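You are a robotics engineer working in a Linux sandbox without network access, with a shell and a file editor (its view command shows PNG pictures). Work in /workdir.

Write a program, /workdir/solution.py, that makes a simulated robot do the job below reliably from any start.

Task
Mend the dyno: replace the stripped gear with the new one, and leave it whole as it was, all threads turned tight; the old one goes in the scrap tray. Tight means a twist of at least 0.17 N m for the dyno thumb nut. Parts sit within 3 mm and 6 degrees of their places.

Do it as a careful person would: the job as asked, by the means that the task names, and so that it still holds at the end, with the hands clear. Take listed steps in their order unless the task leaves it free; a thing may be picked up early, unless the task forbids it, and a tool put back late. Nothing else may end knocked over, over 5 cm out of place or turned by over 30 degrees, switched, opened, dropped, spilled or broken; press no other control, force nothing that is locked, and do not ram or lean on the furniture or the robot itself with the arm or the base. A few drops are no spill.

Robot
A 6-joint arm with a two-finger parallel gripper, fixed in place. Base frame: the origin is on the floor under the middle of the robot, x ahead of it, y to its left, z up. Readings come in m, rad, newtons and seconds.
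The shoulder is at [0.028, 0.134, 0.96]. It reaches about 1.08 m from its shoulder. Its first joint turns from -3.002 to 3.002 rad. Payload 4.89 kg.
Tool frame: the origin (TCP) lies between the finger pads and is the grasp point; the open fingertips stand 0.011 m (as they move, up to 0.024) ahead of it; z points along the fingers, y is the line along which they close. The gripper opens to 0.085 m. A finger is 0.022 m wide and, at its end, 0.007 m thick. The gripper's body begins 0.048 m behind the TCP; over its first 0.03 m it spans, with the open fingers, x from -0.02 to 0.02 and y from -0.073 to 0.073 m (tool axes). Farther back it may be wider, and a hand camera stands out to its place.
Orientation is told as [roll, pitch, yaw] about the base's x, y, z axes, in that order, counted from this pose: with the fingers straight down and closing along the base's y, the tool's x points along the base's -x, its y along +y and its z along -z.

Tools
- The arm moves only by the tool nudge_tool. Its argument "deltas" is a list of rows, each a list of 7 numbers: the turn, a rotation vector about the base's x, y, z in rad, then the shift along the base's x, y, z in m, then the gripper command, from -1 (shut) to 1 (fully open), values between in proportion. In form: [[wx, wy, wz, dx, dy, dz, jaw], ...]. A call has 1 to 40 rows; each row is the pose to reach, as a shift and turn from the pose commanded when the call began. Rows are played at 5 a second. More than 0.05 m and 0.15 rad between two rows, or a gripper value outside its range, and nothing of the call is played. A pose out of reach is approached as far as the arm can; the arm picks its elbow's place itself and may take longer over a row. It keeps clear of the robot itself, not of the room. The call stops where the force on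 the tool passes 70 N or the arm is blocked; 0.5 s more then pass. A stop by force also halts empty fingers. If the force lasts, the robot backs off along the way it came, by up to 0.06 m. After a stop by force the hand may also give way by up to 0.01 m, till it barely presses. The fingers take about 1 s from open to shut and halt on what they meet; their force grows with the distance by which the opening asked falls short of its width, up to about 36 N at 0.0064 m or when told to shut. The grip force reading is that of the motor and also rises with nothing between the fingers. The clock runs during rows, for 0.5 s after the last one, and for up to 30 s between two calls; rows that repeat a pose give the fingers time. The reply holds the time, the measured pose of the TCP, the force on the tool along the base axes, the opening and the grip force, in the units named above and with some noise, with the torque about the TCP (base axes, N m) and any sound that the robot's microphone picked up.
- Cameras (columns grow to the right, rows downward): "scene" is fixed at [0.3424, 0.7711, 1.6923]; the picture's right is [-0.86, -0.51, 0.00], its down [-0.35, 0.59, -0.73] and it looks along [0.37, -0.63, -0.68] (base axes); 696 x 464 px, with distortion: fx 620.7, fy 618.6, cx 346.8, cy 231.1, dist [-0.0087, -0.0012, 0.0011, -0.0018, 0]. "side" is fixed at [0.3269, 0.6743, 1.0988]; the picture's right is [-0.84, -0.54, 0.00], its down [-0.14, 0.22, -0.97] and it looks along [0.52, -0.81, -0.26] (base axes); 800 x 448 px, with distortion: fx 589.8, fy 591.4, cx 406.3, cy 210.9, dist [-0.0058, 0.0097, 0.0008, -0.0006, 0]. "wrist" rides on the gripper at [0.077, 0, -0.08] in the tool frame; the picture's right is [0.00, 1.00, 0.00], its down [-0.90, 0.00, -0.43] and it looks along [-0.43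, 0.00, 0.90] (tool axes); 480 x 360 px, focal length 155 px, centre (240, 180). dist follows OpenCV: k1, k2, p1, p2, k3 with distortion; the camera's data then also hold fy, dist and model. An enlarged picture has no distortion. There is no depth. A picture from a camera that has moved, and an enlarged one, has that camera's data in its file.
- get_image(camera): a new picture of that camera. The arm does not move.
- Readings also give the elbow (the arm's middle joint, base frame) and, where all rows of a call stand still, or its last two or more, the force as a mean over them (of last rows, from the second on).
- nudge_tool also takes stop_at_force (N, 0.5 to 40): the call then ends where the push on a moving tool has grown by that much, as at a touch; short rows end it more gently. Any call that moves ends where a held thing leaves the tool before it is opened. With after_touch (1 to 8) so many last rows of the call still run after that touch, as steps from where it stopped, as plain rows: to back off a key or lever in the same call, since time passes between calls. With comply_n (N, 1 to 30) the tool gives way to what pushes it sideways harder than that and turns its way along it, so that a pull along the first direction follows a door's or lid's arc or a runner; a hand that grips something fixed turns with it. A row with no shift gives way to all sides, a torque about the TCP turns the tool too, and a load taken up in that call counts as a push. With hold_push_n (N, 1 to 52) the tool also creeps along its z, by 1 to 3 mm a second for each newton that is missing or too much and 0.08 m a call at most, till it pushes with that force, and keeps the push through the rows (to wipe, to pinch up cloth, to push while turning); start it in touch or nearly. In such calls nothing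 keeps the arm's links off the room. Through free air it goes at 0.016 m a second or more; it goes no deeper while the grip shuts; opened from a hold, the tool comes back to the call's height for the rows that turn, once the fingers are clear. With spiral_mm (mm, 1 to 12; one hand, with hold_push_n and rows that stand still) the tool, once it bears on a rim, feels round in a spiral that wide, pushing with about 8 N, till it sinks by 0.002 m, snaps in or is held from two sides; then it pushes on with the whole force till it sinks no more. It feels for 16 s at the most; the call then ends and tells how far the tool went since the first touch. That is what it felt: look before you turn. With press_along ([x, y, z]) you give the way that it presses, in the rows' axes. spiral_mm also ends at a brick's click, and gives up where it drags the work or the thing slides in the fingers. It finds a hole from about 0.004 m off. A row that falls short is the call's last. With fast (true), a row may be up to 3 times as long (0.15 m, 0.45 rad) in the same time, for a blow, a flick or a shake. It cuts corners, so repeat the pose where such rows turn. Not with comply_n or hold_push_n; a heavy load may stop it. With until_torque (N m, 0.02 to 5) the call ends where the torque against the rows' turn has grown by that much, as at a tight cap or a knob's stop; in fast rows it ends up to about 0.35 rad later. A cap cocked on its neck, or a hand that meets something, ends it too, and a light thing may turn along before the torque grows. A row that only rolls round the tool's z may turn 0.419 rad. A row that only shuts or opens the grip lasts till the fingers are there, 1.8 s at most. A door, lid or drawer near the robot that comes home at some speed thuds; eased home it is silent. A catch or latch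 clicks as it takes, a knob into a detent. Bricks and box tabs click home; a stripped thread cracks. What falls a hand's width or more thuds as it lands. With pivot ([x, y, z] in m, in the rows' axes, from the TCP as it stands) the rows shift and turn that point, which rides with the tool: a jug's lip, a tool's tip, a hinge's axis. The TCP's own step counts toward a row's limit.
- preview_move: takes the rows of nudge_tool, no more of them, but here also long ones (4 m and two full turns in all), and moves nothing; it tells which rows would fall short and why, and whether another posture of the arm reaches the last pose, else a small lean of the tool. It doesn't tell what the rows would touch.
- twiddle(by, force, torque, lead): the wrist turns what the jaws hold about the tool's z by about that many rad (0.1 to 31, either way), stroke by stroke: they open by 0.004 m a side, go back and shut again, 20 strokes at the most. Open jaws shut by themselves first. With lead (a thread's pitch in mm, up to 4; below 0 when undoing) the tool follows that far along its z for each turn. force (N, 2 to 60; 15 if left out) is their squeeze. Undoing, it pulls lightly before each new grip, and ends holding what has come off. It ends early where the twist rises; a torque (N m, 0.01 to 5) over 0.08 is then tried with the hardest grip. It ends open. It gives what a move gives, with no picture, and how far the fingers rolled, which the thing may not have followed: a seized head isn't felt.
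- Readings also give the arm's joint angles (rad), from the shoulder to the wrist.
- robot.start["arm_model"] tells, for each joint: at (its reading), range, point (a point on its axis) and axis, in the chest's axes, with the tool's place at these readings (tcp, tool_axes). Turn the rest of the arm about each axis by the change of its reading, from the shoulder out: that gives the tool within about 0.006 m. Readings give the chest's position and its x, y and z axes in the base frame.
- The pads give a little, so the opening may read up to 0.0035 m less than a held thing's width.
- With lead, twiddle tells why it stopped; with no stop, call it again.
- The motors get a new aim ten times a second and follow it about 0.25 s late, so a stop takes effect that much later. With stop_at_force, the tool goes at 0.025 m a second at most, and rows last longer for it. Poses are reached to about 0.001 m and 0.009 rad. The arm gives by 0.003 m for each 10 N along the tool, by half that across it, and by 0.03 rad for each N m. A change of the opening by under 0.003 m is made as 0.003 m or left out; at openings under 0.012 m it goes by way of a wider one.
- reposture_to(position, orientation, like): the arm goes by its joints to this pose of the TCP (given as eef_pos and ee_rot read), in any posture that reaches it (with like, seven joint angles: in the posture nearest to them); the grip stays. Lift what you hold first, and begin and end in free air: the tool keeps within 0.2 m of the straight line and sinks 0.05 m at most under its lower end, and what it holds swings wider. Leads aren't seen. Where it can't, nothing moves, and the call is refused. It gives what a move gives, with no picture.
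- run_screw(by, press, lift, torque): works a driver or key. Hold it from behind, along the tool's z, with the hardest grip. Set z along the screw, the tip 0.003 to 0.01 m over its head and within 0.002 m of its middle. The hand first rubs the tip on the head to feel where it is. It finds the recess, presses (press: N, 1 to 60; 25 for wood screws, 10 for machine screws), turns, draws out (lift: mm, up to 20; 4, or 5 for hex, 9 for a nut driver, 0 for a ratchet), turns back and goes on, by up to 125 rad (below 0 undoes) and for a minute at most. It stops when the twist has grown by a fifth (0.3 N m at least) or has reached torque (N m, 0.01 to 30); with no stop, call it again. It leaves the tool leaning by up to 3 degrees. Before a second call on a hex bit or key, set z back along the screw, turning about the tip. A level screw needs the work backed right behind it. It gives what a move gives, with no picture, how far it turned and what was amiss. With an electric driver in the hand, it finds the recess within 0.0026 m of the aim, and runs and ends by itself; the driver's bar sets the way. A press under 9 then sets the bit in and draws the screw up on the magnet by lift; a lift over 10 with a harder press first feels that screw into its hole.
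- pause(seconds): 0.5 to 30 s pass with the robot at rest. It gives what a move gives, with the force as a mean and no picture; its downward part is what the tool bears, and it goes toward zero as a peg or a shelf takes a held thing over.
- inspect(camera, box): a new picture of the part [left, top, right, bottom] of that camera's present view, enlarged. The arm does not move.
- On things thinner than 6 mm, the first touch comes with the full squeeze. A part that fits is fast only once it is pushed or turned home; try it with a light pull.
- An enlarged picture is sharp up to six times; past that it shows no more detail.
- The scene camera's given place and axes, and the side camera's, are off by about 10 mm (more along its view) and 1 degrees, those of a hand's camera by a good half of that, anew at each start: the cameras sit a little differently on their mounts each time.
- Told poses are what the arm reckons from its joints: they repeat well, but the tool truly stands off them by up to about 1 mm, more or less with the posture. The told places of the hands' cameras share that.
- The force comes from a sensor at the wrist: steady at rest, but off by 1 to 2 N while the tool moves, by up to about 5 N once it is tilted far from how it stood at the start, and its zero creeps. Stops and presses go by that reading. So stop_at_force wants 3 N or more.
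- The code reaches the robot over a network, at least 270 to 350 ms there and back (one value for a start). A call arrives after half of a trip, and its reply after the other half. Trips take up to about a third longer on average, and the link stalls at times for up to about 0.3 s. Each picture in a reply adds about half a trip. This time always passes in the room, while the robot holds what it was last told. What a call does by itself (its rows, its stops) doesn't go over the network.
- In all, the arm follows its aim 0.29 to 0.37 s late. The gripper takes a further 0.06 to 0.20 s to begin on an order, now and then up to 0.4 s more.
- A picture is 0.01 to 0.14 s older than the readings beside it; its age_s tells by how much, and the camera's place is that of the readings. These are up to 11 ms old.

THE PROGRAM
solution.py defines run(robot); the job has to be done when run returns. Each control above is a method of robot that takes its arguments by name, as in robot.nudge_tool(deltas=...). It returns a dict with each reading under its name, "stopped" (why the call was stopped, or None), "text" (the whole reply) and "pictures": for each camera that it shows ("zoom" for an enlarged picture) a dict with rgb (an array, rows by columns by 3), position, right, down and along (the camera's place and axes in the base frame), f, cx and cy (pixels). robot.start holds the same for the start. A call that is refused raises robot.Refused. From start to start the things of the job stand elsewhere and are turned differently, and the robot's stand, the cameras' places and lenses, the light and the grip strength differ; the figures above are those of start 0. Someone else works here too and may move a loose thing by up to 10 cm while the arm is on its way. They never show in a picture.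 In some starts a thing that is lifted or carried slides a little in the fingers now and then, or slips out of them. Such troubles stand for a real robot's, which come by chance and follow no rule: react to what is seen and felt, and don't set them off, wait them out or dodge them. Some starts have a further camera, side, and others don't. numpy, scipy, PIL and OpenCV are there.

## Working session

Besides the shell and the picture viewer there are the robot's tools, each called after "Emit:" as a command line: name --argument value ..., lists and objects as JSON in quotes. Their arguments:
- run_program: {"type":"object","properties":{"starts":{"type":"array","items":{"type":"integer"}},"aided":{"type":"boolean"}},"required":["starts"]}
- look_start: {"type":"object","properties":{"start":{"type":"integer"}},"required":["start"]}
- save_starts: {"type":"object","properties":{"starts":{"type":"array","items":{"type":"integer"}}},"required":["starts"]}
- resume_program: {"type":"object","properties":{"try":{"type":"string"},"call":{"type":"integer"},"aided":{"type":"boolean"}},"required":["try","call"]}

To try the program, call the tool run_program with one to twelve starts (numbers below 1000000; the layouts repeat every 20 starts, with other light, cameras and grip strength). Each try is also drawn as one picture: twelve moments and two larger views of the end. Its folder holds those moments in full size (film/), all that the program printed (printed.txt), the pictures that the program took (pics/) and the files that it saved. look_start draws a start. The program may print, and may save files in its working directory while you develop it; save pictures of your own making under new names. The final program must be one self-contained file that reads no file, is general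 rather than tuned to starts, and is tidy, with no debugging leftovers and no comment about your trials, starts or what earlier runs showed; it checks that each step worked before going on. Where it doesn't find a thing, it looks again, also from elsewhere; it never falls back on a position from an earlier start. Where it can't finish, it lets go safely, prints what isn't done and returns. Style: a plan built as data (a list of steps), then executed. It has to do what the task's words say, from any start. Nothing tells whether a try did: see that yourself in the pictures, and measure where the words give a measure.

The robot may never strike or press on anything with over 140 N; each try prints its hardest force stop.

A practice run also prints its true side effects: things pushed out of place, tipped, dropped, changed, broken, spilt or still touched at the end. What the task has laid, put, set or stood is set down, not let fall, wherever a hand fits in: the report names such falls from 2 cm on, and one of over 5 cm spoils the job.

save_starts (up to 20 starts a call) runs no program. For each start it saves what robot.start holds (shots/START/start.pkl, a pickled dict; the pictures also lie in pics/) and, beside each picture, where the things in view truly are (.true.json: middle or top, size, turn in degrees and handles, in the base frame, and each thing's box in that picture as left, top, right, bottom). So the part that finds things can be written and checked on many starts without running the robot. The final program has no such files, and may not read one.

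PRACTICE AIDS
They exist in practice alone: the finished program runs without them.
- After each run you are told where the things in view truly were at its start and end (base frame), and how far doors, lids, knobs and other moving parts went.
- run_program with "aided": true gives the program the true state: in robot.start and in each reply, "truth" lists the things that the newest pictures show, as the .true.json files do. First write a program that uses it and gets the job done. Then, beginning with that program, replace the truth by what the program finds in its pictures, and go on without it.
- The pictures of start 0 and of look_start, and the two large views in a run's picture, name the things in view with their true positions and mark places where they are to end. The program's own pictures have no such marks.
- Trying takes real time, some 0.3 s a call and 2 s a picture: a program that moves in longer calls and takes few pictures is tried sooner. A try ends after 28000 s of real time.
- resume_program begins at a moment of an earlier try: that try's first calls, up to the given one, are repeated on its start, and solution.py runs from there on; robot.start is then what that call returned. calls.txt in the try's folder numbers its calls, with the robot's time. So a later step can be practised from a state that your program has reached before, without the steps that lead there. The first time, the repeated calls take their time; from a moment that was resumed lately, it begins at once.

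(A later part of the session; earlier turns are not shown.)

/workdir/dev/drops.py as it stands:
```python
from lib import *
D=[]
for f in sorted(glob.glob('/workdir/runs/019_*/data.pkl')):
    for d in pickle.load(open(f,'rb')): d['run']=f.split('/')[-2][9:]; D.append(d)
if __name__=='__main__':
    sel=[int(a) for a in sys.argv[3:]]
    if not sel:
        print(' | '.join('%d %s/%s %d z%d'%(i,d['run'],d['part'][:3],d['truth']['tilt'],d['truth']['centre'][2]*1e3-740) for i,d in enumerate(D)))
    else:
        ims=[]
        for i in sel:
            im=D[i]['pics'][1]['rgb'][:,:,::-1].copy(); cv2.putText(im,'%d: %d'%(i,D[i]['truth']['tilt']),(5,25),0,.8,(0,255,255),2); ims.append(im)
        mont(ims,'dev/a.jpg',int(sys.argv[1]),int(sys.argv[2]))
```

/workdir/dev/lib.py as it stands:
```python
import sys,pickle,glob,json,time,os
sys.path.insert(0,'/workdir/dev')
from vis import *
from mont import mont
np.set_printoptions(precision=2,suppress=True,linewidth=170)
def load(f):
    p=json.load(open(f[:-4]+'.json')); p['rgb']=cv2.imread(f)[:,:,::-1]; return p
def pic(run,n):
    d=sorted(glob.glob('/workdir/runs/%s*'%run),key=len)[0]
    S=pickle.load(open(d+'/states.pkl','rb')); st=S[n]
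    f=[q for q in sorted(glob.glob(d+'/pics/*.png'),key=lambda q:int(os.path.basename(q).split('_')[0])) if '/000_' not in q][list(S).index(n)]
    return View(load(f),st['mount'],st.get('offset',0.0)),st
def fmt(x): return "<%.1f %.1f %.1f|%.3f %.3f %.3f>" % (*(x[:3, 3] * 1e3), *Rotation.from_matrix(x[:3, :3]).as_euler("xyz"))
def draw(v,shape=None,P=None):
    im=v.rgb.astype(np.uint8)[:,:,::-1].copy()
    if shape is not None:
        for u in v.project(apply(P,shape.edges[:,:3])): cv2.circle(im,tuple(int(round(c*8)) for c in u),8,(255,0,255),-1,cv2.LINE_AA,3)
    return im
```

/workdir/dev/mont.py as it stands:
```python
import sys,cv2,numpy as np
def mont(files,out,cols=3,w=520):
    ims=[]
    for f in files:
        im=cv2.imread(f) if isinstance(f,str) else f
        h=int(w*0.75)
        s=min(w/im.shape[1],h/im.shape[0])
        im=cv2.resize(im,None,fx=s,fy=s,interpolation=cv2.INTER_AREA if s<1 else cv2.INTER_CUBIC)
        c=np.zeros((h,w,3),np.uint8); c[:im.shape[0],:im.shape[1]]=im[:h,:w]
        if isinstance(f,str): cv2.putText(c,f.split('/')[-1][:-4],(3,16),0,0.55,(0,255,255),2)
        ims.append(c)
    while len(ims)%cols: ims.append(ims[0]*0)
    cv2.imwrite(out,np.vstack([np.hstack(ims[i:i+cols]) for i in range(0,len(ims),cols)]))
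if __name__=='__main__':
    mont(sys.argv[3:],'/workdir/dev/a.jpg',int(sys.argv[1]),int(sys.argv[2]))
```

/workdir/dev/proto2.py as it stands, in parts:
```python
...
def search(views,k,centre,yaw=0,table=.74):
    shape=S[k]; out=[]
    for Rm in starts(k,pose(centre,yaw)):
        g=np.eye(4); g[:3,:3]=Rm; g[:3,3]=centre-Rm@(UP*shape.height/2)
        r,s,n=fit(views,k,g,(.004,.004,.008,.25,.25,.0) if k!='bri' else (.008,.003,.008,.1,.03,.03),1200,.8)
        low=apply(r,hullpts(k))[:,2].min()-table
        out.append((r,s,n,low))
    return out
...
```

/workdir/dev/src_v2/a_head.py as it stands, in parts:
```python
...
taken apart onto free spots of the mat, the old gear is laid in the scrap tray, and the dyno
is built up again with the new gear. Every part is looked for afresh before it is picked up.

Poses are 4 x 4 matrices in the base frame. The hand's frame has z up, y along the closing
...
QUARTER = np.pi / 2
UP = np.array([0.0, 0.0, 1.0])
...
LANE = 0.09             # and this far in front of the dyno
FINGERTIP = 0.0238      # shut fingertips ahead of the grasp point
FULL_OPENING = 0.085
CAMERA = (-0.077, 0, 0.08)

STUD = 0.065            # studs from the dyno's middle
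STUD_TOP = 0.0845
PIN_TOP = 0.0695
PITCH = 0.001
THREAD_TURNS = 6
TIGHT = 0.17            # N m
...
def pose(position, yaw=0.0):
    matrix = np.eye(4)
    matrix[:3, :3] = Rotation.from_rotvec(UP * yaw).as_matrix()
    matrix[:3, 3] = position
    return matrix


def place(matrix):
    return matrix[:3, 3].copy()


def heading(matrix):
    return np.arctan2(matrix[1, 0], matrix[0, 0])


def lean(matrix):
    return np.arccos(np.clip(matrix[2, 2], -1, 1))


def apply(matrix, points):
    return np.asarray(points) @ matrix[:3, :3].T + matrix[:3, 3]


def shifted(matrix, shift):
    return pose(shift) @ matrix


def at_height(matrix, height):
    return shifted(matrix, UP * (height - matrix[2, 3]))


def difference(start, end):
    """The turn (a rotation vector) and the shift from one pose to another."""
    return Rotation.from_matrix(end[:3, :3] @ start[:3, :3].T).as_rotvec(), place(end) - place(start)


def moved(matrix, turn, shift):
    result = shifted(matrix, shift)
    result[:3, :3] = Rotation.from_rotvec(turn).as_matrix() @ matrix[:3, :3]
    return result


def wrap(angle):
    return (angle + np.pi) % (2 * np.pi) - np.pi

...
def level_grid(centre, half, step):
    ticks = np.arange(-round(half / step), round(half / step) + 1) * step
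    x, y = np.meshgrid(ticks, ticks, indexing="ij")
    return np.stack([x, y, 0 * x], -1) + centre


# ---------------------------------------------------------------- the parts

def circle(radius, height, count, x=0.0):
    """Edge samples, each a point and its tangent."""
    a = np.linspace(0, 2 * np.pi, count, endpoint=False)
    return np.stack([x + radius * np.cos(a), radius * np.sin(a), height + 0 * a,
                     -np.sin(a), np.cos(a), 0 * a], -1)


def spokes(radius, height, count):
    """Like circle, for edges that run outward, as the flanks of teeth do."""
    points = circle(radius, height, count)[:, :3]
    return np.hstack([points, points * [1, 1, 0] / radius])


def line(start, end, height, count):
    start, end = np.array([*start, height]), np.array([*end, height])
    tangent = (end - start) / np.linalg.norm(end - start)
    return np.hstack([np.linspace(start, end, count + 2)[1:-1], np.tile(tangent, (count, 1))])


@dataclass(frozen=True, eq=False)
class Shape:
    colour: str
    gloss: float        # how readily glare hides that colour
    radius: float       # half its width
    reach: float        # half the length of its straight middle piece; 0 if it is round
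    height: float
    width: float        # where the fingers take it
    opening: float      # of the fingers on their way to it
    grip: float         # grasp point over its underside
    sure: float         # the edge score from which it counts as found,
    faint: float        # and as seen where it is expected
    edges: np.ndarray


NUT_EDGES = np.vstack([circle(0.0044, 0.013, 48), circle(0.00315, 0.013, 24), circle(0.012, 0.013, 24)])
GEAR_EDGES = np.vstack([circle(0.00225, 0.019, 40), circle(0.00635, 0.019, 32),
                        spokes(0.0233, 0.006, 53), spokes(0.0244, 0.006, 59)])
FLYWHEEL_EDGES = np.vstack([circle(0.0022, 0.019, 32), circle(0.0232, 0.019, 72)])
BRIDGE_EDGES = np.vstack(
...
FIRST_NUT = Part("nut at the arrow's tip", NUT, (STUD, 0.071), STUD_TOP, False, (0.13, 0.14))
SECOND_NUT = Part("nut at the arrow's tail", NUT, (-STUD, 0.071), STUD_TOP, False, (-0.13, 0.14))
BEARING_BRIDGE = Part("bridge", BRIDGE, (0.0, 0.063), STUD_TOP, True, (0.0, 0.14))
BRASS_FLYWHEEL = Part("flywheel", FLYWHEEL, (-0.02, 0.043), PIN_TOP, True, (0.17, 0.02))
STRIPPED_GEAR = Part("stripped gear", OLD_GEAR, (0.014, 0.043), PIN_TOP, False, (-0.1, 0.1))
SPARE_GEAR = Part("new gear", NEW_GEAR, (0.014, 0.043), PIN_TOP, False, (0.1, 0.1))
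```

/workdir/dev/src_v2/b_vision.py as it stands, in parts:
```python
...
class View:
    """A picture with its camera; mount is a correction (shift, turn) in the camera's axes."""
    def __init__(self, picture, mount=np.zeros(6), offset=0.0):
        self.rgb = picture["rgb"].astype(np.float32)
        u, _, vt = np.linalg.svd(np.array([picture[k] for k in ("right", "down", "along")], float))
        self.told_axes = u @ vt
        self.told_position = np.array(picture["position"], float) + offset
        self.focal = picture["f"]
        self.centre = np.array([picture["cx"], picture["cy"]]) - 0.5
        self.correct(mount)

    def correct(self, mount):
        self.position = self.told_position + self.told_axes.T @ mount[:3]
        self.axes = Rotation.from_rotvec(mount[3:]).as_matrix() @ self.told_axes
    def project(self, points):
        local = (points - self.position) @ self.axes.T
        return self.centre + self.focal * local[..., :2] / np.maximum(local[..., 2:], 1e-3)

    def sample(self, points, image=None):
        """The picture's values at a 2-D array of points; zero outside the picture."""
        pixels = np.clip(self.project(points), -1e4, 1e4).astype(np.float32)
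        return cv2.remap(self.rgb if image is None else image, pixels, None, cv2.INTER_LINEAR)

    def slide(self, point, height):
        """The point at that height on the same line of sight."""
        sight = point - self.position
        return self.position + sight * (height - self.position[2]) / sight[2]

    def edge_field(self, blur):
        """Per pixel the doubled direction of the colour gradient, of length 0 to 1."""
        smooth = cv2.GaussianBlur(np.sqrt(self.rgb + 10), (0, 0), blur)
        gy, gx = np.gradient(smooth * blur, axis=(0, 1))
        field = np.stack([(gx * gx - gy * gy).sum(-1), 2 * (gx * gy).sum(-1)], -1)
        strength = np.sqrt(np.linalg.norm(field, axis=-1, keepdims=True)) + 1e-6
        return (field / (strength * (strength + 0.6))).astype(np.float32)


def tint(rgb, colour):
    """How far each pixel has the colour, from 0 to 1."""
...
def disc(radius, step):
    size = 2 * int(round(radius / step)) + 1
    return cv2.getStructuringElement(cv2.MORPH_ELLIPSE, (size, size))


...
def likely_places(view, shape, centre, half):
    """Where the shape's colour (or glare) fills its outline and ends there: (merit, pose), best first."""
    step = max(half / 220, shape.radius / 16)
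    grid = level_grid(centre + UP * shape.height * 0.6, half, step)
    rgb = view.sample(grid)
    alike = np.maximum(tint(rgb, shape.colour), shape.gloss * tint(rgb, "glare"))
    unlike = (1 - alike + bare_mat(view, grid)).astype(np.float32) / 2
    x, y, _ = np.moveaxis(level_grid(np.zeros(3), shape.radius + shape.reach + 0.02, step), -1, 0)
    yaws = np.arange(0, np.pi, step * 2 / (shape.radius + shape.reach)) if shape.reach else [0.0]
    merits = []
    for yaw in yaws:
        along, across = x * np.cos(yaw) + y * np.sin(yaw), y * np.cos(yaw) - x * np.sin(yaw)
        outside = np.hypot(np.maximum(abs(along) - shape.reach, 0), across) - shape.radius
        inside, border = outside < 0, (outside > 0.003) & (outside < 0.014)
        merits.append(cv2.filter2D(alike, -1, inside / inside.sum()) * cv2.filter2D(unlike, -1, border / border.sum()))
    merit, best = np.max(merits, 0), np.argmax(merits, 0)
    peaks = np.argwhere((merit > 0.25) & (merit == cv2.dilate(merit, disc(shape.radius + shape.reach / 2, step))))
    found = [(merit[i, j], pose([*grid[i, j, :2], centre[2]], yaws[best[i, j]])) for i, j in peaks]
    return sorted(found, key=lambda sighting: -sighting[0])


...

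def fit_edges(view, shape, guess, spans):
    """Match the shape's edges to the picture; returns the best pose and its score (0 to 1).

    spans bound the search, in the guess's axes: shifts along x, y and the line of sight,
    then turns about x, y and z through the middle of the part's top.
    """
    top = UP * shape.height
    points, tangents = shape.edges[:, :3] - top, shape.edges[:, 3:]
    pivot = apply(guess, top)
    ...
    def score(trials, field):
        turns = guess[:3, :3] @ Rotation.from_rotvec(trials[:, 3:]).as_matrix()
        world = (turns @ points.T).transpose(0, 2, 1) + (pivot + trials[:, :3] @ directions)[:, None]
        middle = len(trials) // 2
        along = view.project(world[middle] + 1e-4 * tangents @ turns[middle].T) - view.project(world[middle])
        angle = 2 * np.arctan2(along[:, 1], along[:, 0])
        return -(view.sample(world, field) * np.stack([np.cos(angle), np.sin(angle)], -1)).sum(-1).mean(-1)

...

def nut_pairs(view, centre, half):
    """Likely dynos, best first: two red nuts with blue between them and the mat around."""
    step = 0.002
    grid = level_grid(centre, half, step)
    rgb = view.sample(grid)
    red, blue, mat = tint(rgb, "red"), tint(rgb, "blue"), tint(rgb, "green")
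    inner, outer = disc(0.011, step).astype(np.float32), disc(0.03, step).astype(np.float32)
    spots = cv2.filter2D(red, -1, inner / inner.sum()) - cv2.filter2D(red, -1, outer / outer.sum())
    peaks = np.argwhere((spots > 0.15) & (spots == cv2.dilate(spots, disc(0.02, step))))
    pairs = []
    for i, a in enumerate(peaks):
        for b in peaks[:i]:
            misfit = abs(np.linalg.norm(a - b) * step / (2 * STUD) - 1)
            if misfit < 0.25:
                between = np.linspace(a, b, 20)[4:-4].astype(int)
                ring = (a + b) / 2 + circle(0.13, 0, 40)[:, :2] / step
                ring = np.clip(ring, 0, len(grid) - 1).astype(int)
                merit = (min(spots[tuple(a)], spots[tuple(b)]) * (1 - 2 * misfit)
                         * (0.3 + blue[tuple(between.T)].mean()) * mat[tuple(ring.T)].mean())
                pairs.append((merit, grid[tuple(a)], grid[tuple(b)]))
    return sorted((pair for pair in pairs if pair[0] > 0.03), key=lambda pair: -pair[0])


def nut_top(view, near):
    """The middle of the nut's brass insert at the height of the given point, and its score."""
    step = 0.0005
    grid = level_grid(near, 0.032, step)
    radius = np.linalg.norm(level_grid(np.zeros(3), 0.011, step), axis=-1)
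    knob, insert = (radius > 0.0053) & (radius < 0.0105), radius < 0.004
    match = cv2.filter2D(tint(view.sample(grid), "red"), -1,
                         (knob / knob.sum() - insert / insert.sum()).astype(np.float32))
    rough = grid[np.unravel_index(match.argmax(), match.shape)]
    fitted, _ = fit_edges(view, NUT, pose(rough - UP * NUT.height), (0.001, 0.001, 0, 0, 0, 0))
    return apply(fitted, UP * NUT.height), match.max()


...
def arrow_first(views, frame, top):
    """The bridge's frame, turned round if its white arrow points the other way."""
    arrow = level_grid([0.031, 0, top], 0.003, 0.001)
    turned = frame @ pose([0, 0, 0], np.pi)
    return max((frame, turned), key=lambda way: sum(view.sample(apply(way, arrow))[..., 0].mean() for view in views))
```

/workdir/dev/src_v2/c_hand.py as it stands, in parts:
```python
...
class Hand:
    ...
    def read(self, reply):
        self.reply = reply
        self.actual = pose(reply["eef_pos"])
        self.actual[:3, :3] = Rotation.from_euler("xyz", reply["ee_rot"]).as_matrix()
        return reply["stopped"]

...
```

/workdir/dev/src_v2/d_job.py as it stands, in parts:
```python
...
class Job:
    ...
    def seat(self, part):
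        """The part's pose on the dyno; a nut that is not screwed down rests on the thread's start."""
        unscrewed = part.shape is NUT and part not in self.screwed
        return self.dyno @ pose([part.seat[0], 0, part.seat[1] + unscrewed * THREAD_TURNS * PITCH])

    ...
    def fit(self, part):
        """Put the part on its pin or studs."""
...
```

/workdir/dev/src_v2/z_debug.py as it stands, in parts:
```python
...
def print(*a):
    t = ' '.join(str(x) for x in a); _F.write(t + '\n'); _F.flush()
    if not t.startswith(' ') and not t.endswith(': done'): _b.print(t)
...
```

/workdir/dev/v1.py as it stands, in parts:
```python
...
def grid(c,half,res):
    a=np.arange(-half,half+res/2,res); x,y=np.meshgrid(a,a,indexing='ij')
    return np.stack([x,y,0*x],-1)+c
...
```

```bash
cd /workdir && python3 - <<'E'
p='dev/src/a_head.py'; s=open(p).read()
head=s[:s.index('# ---------------------------------------------------------------- the parts')]
head=head.replace('''and is built up again''','and is built up again')
head=head.replace('''is built up again with the new gear. Every part is looked for afresh before it is picked up.
''','''is built up again with the new gear. Every part is looked for afresh before it is picked up,
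and one that lies badly after a slip is first put right.
''')
head=head.replace('''FINGERTIP = 0.0238      # shut fingertips ahead of the grasp point
FULL_OPENING = 0.085
''','''FINGERTIP = 0.0238      # shut fingertips ahead of the grasp point
FULL_OPENING = 0.085
SLACK = 0.016           # the fingers come to a part this much wider than it is
''')
head=head.replace('''STUD_TOP = 0.0845
''','''STUD_TOP = 0.0845       # heights over the table
''').replace('''PIN_TOP = 0.0695
''','''PIN_TOP = 0.0695
PLATE_TOP = 0.042
''')
head=head.replace('''def place(matrix):''','''def turned(axis, angle):
    matrix = np.eye(4)
    matrix[:3, :3] = Rotation.from_rotvec(np.array(axis) / (np.linalg.norm(axis) + 1e-12) * angle).as_matrix()
    return matrix


def place(matrix):''')
head=head.replace('''def at_height(matrix, height):
    return shifted(matrix, UP * (height - matrix[2, 3]))
''','''def at_height(matrix, height):
    return shifted(matrix, UP * (height - matrix[2, 3]))


def bringing(matrix, point, goal):
    """The pose, shifted so that the given point of its frame lies at the goal."""
    return shifted(matrix, goal - apply(matrix, point))


def standing(matrix, points, floor):
    """The pose, raised or lowered so that the lowest of these points of its frame is on the floor."""
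    return shifted(matrix, UP * (floor - apply(matrix, points)[:, 2].min()))


def upright(matrix):
    return pose(place(matrix), heading(matrix))
''')
parts='''# ---------------------------------------------------------------- the parts
# An edge sample is a point, its tangent, the normal of the face that it shows on, and a mark for teeth.

TOP, SIDE, BOTTOM = 1, 0, -1


def circle(radius, height, count, face=TOP, x=0.0, teeth=False):
    """Samples of a round edge, or of the flanks of a ring of teeth."""
    a = np.linspace(0, 2 * np.pi, count, endpoint=False)
    outward = np.stack([np.cos(a), np.sin(a), 0 * a], -1)
    normal = outward if face == SIDE else np.tile(UP * face, (count, 1))
    tangent = np.cross(UP, outward)
    return np.hstack([outward * radius + [x, 0, height], np.cross(normal, tangent) if teeth else tangent,
                      normal, np.full((count, 1), teeth)])


def line(start, end, height, count, normal=UP):
    start, end = np.array([*start, height]), np.array([*end, height])
    tangent = (end - start) / np.linalg.norm(end - start)
    return np.hstack([np.linspace(start, end, count + 2)[1:-1], np.tile([*tangent, *normal, 0], (count, 1))])


@dataclass(frozen=True, eq=False)
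class Shape:
    colour: str
    gloss: float        # how readily glare hides that colour
    radius: float       # half its width
    reach: float        # half the length of its straight middle piece; 0 if it is round
    height: float
    waist: float        # the height of its widest part
    width: float        # between the fingers in the working grip,
    grip: float         # and the grasp point's height in that grip
    sure: float         # the score from which it counts as found,
    faint: float        # and as seen where it is expected
    edges: np.ndarray

    @property
    def points(self):
        return self.edges[:, :3]

    @property
    def middle(self):
        return UP * self.height / 2


NUT_EDGES = np.vstack([
    circle(0.0044, 0.013, 48), circle(0.00315, 0.013, 24), circle(0.0122, 0.013, 32),
    circle(0.00315, 0, 24, BOTTOM), circle(0.008, 0, 48, BOTTOM), circle(0.0122, 0.003, 32, BOTTOM),
    circle(0.0122, 0.013, 24, SIDE), circle(0.0122, 0.003, 24, SIDE), circle(0.0122, 0.008, 47, SIDE, teeth=True)])
GEAR_EDGES = np.vstack([
    circle(0.00225, 0.019, 40), circle(0.00635, 0.019, 32),
    circle(0.0233, 0.006, 53, teeth=True), circle(0.0244, 0.006, 59, teeth=True),
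    circle(0.00225, 0, 40, BOTTOM), circle(0.0233, 0, 53, BOTTOM, teeth=True), circle(0.0244, 0, 59, BOTTOM, teeth=True),
    circle(0.00635, 0.019, 16, SIDE), circle(0.0245, 0.003, 59, SIDE, teeth=True)])
FLYWHEEL_EDGES = np.vstack([
    circle(0.0022, 0.019, 32), circle(0.0232, 0.019, 72),
    circle(0.0022, 0, 32, BOTTOM), circle(0.0232, 0.007, 72, BOTTOM), circle(0.0098, 0, 47, BOTTOM, teeth=True),
    circle(0.0232, 0.019, 48, SIDE), circle(0.0232, 0.007, 48, SIDE)])
BRIDGE_EDGES = np.vstack(
    [line((-0.077, y * 0.012), (0.077, y * 0.012), height, count, normal)
     for y in (-1, 1) for height, face in ((0.008, TOP), (0, BOTTOM))
     for count, normal in ((28, UP * face), (14, (0, y, 0)))]
    + [line((x, -0.012), (x, 0.012), height, 5, UP * face)
       for x in (-0.077, 0.077) for height, face in ((0.008, TOP), (0, BOTTOM))]
    + [circle(radius, height, 18, face, x)
       for x, radius in ((-STUD, 0.0033), (-0.02, 0.0022), (0.014, 0.0022), (STUD, 0.0033))
       for height, face in ((0.008, TOP), (0, BOTTOM))]
    + [line(a, b, 0.008, 18) for a, b in (((0.025, -0.008), (0.047, 0)), ((0.025, 0.008), (0.047, 0)),
                                          ((0.025, -0.008), (0.025, 0.008)))])

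NUT = Shape("red", 0.3, 0.0125, 0, 0.013, 0.008, 0.0253, 0.0255, 0.15, 0.15, NUT_EDGES)
NEW_GEAR = Shape("white", 1, 0.025, 0, 0.019, 0.003, 0.0138, 0.0328, 0.25, 0.1, GEAR_EDGES)
OLD_GEAR = Shape("brown", 0, 0.025, 0, 0.019, 0.003, 0.0135, 0.0328, 0.2, 0.1, GEAR_EDGES)
FLYWHEEL = Shape("brass", 0.6, 0.0235, 0, 0.019, 0.013, 0.0472, 0.0317, 0.25, 0.2, FLYWHEEL_EDGES)
BRIDGE = Shape("blue", 0.8, 0.012, 0.066, 0.008, 0.004, 0.024, 0.0248, 0.35, 0.3, BRIDGE_EDGES)

DYNO_POSTS = np.vstack([circle(0.005, STUD_TOP, 12, x=x) for x in (-STUD, STUD)]
                       + [circle(0.002, PIN_TOP, 6, x=x) for x in (-0.02, 0.014)]
                       + [circle(0.008, 0.051, 16, x=0.045)])[:, :3]
TRAY_SIZE = np.array([0.12, 0.1, 0.028])
TRAY_FLOOR = 0.004
TRAY_RIM = np.vstack([np.linspace(a, b, 50) for a in ((1, 1, 2), (-1, -1, 2))
                      for b in ((1, -1, 2), (-1, 1, 2))]) * TRAY_SIZE / 2


'''
tail=s[s.index('@dataclass(frozen=True, eq=False)\nclass Part'):]
open(p,'w').write(head+parts+tail)

p='dev/src/b_vision.py'; s=open(p).read()
s=s.replace('''        self.correct(mount)

    def correct''','''        self.correct(mount)
        self.fields, self.likenesses = {}, {}

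    def correct''')
s=s.replace('''        smooth = cv2.GaussianBlur(np.sqrt(self.rgb + 10), (0, 0), blur)
        gy, gx = np.gradient(smooth * blur, axis=(0, 1))
        field = np.stack([(gx * gx - gy * gy).sum(-1), 2 * (gx * gy).sum(-1)], -1)
        strength = np.sqrt(np.linalg.norm(field, axis=-1, keepdims=True)) + 1e-6
        return (field / (strength * (strength + 0.6))).astype(np.float32)
''','''        if blur not in self.fields:
            smooth = cv2.GaussianBlur(np.sqrt(self.rgb + 10), (0, 0), blur)
            gy, gx = np.gradient(smooth * blur, axis=(0, 1))
            field = np.stack([(gx * gx - gy * gy).sum(-1), 2 * (gx * gy).sum(-1)], -1)
            strength = np.sqrt(np.linalg.norm(field, axis=-1, keepdims=True)) + 1e-6
            self.fields[blur] = (field / (strength * (strength + 0.6))).astype(np.float32)
        return self.fields[blur]

    def likeness(self, shape):
        """Per pixel how far it has the shape's colour, or the glare that may hide it."""
        if shape not in self.likenesses:
            alike = np.maximum(tint(self.rgb, shape.colour), shape.gloss * tint(self.rgb, "glare"))
            self.likenesses[shape] = cv2.GaussianBlur(alike.astype(np.float32), (0, 0), 0.7)
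        return self.likenesses[shape]
''')
s=s.replace('''    grid = level_grid(centre + UP * shape.height * 0.6, half, step)
    rgb = view.sample(grid)
    alike = np.maximum(tint(rgb, shape.colour), shape.gloss * tint(rgb, "glare"))
''','''    grid = level_grid(centre + shape.middle, half, step)
    alike = view.sample(grid, view.likeness(shape))
''')
s=s.replace('''"""Where the shape's colour (or glare) fills its outline and ends there: (merit, pose), best first."""''','''"""Poses at the centre's height where the shape's colour fills its outline and ends there, best first."""''')
s=s.replace('''    peaks = np.argwhere((merit > 0.25) & (merit == cv2.dilate(merit, disc(shape.radius + shape.reach / 2, step))))
    found = [(merit[i, j], pose([*grid[i, j, :2], centre[2]], yaws[best[i, j]])) for i, j in peaks]
    return sorted(found, key=lambda sighting: -sighting[0])
''','''    peaks = np.argwhere((merit > 0.2) & (merit == cv2.dilate(merit, disc(shape.radius + shape.reach / 2, step))))
    return [pose([*grid[i, j, :2], centre[2]], yaws[best[i, j]]) for i, j in sorted(peaks, key=lambda at: -merit[tuple(at)])]
''')
a=s.index('def fit_edges'); b=s.index('def nut_pairs')
s=s[:a]+'''def fit_edges(views, shape, guess, spans, trials=20000, finest=0.1, by_colour=False):
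    """Match the shape's edges to the pictures; returns the best pose and its score.

    spans bound the search: level shifts along and across the guess's heading, the rise along
    the first view's line of sight, then turns about the shape's own x, y and z. The search
    starts with so many trials and narrows down to steps of the finest share of a pixel.
    """
    points, tangents, normals = shape.points - shape.middle, shape.edges[:, 3:6], shape.edges[:, 6:9]
    teeth = shape.edges[:, 9] > 0
    body = 0.8 * points[np.linalg.norm(points, axis=1) > 0.9 * shape.radius][::7]
    middle = apply(guess, shape.middle)
    sight = views[0].position - middle
    directions = np.stack([*upright(guess)[:3, :2].T, sight / sight[2]])
    pixel = np.linalg.norm(sight) / views[0].focal
    size = shape.radius + shape.reach
    rise = min(np.linalg.norm(sight) / size / 2, 3 if len(views) > 1 else 9)
    units = np.array([1, 1, rise, 1.5 / shape.radius, 1.5 / size, 1 / size])

    def scores(changes, blur):
        turns = (guess[:3, :3] @ Rotation.from_rotvec(changes[:, 3:]).as_matrix()).transpose(0, 2, 1)
        middles = (middle + changes[:, :3] @ directions)[:, None]
        mean = len(changes) // 2
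        total = weight = colour = 0
        for view in views:
            toward = view.position - middles[mean, 0]
            facing = np.clip(normals @ turns[mean] @ toward / np.linalg.norm(toward) / 0.35 - 0.15, 0, 1)
            shown = facing > 0
            world = points[shown] @ turns + middles
            along = view.project(world[mean] + 1e-4 * tangents[shown] @ turns[mean]) - view.project(world[mean])
            angle = 2 * np.arctan2(along[:, 1], along[:, 0])
            field = view.sample(world, view.edge_field(blur))
            match = -field[..., 0] * np.cos(angle) - field[..., 1] * np.sin(angle)
            total += np.where(teeth[shown] & by_colour, abs(match), match) @ facing[shown]
            weight += facing.sum()
            colour += view.sample(body @ turns + middles, view.likeness(shape)).mean(-1) if by_colour else 1
        return (total / weight * colour / len(views) - 0.12 * by_colour) * np.sqrt(weight / len(views) / 150)

    spans, step, best = np.array(spans, float), 2 * pixel, np.zeros(6)
    while np.prod(2 * np.ceil(spans / units / step) + 1) > trials:
        step *= 1.1
    counts = np.ceil(spans / units / step)
    while True:
        ticks = [np.arange(-n, n + 1) * step * unit for n, unit in zip(counts, units)]
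        changes = best + np.stack(np.meshgrid(*ticks, indexing="ij"), -1).reshape(-1, 6)
        found = scores(changes, max(1.2, round(0.5 * step / pixel)))
        best = changes[found.argmax()]
        if step < finest * pixel:
            result = guess @ turned(best[3:], np.linalg.norm(best[3:]))
            return bringing(result, shape.middle, middle + best[:3] @ directions), found.max()
        step, counts = step * 0.7, (spans > 0) * (2 if np.count_nonzero(spans) < 5 else 1)


def find_pose(views, shape, rough):
    """The shape's pose and score, any way up, near the first view's line of sight to the rough pose on the table.

    A part that lies flat on the table gets a pose without any lean and at the table's very height.
    """
    table = rough[2, 3]
    if shape.reach:
        ways = [rough @ turned(UP, end) @ turned((1, 0, 0), roll * QUARTER) for roll in range(4) for end in (0, np.pi)]
        spans, flat_spans = (0.012, 0.004, 0.012, 0.1, 0.06, 0.04), (0.012, 0.004, 0, 0, 0, 0.05)
    else:
        ways = [turned(UP, 2 * np.pi * i / count) @ turned((1, 0, 0), tip * QUARTER / 2)
                for tip, count in enumerate((1, 6, 10, 6, 1)) for i in range(count)]
        spans, flat_spans = (0.006, 0.006, 0.012, 0.25, 0.25, 0), (0.009, 0.009, 0, 0, 0, 0)
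    middles = [views[0].slide(apply(rough, shape.middle), table + height) for height in (0.01, 0.032, 0.054, 0.076)]
    fits = [fit_edges(views, shape, bringing(way, shape.middle, middle), spans, 2300, 4, True)
            for way in ways for middle in middles]
    fits = [fit_edges(views, shape, seen, np.array(spans) / 3, 2300, 0.4, True)
            for seen, _ in sorted(fits, key=lambda fit: -fit[1])[:16]]
    fits = [(seen, 0.88 * score) for seen, score in fits if apply(seen, shape.points)[:, 2].min() > table - 0.004]
    fits += [fit_edges(views, shape, rough @ turned(UP, end), flat_spans, by_colour=True)
             for end in ((0, np.pi) if shape.reach else (0,))]
    return max(fits, key=lambda fit: fit[1])


'''+s[b:]
s=s.replace("fit_edges(view, NUT, pose(rough","fit_edges([view], NUT, pose(rough")
s=s.replace('''    turned = frame @ pose([0, 0, 0], np.pi)
    return max((frame, turned), key=''','''    return max((frame, frame @ turned(UP, np.pi)), key=''')
open(p,'w').write(s)
E
cat dev/src/a_head.py dev/src/b_vision.py > dev/vis.py
cat > dev/g5.py <<'E'
from drops import *
S={'nut':NUT,'fly':FLYWHEEL,'new':NEW_GEAR,'str':OLD_GEAR,'bri':BRIDGE}
out=[]
for i in [int(a) for a in sys.argv[1:]] or range(len(D)):
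    d=D[i]; k=d['part'][:3]; sh=S[k]; V=[View(p,d['mount']) for p in d['pics'][1:]]; c=np.array(d['truth']['centre'])
    t0=time.time()
    base=V[0].slide(c,.74+sh.height*.5)*[1,1,0]+UP*.74
    L=likely_places(V[0],sh,base,sh.radius+sh.reach+.02)
    r,s=find_pose(V,sh,L[0] if L else pose(base))
    e=(apply(r,sh.middle)-c)*1e3
    out.append('%d %s T%d>%.0f e%.0f s%.2f %.0fs%s'%(i,k,d['truth']['tilt'],np.degrees(lean(r)),np.linalg.norm(e),s,time.time()-t0,' BAD' if abs(np.degrees(lean(r))-d['truth']['tilt'])>8 or np.linalg.norm(e)>4 else ''))
print(' | '.join(out))
E
python3 dev/g5.py
```

```text
0 bri T15>0 e3 s0.67 7s BAD | 1 fly T0>2 e1 s0.50 3s | 2 new T71>71 e1 s0.37 5s | 3 nut T0>3 e0 s0.41 4s | 4 nut T0>2 e2 s0.40 5s | 5 fly T0>1 e2 s0.52 4s | 6 str T31>31 e1 s0.33 5s | 7 new T58>58 e1 s0.26 5s | 8 nut T180>179 e1 s0.29 5s | 9 nut T180>178 e0 s0.28 5s | 10 fly T174>175 e1 s0.46 4s | 11 str T2>2 e1 s0.37 4s | 12 new T30>31 e1 s0.35 5s | 13 nut T180>178 e1 s0.27 5s | 14 nut T0>2 e1 s0.39 4s | 15 fly T0>3 e1 s0.45 3s | 16 nut T24>0 e4 s0.46 4s BAD | 17 bri T7>169 e0 s0.32 7s BAD | 18 fly T168>168 e1 s0.50 4s | 19 str T13>15 e1 s0.36 5s | 20 nut T180>178 e1 s0.27 5s | 21 nut T90>90 e1 s0.27 4s | 22 bri T180>180 e1 s0.56 7s | 23 fly T180>179 e1 s0.48 4s | 24 str T13>8 e2 s0.39 5s | 25 nut T90>90 e2 s0.18 5s | 26 nut T90>89 e2 s0.21 5s | 27 fly T3>0 e2 s0.52 3s | 28 str T29>28 e2 s0.34 4s | 29 new T13>16 e1 s0.40 5s | 30 nut T160>159 e1 s0.28 4s | 31 nut T90>90 e1 s0.16 4s | 32 fly T170>170 e2 s0.42 3s | 33 str T0>2 e1 s0.36 5s | 34 new T9>7 e1 s0.39 5s
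```

```bash
cd /workdir && cat > dev/g6.py <<'E'
from lib import *
import re,collections
PARTS=[FIRST_NUT,SECOND_NUT,BEARING_BRIDGE,BRASS_FLYWHEEL,SPARE_GEAR,STRIPPED_GEAR]
COL={p.shape.colour:p.shape for p in PARTS}
R=collections.defaultdict(list)
for d in sorted(glob.glob('/workdir/runs/018_*')):
    run=d.split('/')[-1]; last=None; seen_nut=collections.Counter()
    for l in open(d+'/dbg.txt'):
        m=re.match(r' *#(\d+) (hold|seated|locate) (.*)',l)
        if not m: continue
        v,st=pic(run,int(m[1]))
        if m[2]=='hold':
            part=next(p for p in PARTS if p.name==st['carried']); sh=part.shape
            old=np.array(re.search(r'<(.*?)\|',l)[1].split(),float)/1e3
            g=st['actual']@(st['hold'] if sh.reach else pose(place(st['hold']))); deep=old[2]>.76
            P,s=fit_edges([v],sh,g,(.009,.0012,.005*deep,0,0,.012*bool(sh.reach)))
            _,w=fit_edges([v],sh,g@pose([0.016,0,0]),(.006,.0012,.005*deep,0,0,0))
            R['hold'+'D'*int(deep),sh.colour].append([*(place(P)-old)*1e3,s,w])
        elif m[2]=='seated':
            part=next(p for p in PARTS if m[3].startswith(p.name)); sh=part.shape
            seen_nut[part]+=1
            g=st['dyno']@pose([part.seat[0],0,part.seat[1]+.006*(sh is NUT and seen_nut[part]==1)])
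            P,s=fit_edges([v],sh,g,(.003,.003,0,0,0,.01*bool(sh.reach)))
            _,w=fit_edges([v],sh,shifted(g,UP*-.014),(.002,.002,0,0,0,0))
            R['seat',sh.colour].append([*(place(P)-place(g))*1e3,s,w])
        elif st['actual'][2,3]<.85 and float(l.split()[-1])>.14:
            sh=COL[m[3].split()[0]]; q=re.search(r'<(.*?)\|(.*?)>',l); g=pose(np.array(q[1].split(),float)/1e3,float(q[2].split()[2]))
            P,s=fit_edges([v],sh,g,(.003,.003,0,0,0,.01*bool(sh.reach)))
            _,w=fit_edges([v],sh,g@pose([0,.04,0]),(.003,.003,0,0,0,0))
            R['last',sh.colour].append([*(place(P)-place(g))*1e3,s,w])
for k in sorted(R):
    a=np.array(R[k]); print('%-6s %-6s n%2d'%(*k,len(a)),'mean',a[:,:3].mean(0),'maxabs',abs(a[:,:3]).max(0),'score %.2f-%.2f wrong<%.2f'%(a[:,3].min(),a[:,3].max(),a[:,4].max()))
E
python3 dev/g6.py
```

```text
hold   blue   n 9 mean [ 0.02  0.06 -0.  ] maxabs [0.08 0.16 0.  ] score 0.79-0.85 wrong<0.29
hold   brass  n 9 mean [-0.   -0.06  0.  ] maxabs [0.05 0.13 0.  ] score 0.65-0.74 wrong<0.09
hold   red    n18 mean [ 0. -0.  0.] maxabs [0.09 0.05 0.  ] score 0.49-0.54 wrong<0.10
hold   white  n 9 mean [-0.01  0.01  0.  ] maxabs [0.07 0.05 0.  ] score 0.35-0.42 wrong<0.10
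holdD  blue   n 9 mean [-0.02  0.1   0.01] maxabs [0.16 0.88 0.79] score 0.59-0.67 wrong<0.32
holdD  brass  n 9 mean [-0.01 -0.21  0.21] maxabs [0.06 0.27 0.31] score 0.48-0.71 wrong<0.14
holdD  red    n18 mean [ 0.35 -0.   -0.45] maxabs [0.59 0.08 0.74] score 0.48-0.54 wrong<0.15
holdD  white  n 9 mean [-0.07 -0.    0.1 ] maxabs [0.28 0.06 0.24] score 0.28-0.39 wrong<0.14
last   blue   n 9 mean [-0.    0.05  0.  ] maxabs [0.09 0.13 0.  ] score 0.81-0.88 wrong<0.24
last   brass  n10 mean [-0.01 -0.06  0.  ] maxabs [0.05 0.12 0.  ] score 0.69-0.74 wrong<0.06
last   brown  n 8 mean [-0.03  0.    0.  ] maxabs [0.13 0.05 0.  ] score 0.18-0.20 wrong<0.07
last   red    n18 mean [-0.02  0.    0.  ] maxabs [0.09 0.06 0.  ] score 0.51-0.56 wrong<0.09
last   white  n 9 mean [-0.07  0.    0.  ] maxabs [0.24 0.14 0.  ] score 0.40-0.50 wrong<0.08
seat   blue   n10 mean [0.2  0.41 0.  ] maxabs [0.62 0.75 0.  ] score 0.72-0.75 wrong<0.23
seat   brass  n10 mean [-0.32  0.11  0.  ] maxabs [0.58 0.57 0.  ] score 0.41-0.49 wrong<0.18
seat   red    n36 mean [-0.01  0.06  0.  ] maxabs [0.47 0.3  0.  ] score 0.47-0.53 wrong<0.13
seat   white  n 9 mean [-0.15 -0.08  0.  ] maxabs [0.57 0.52 0.  ] score 0.25-0.32 wrong<0.09
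```

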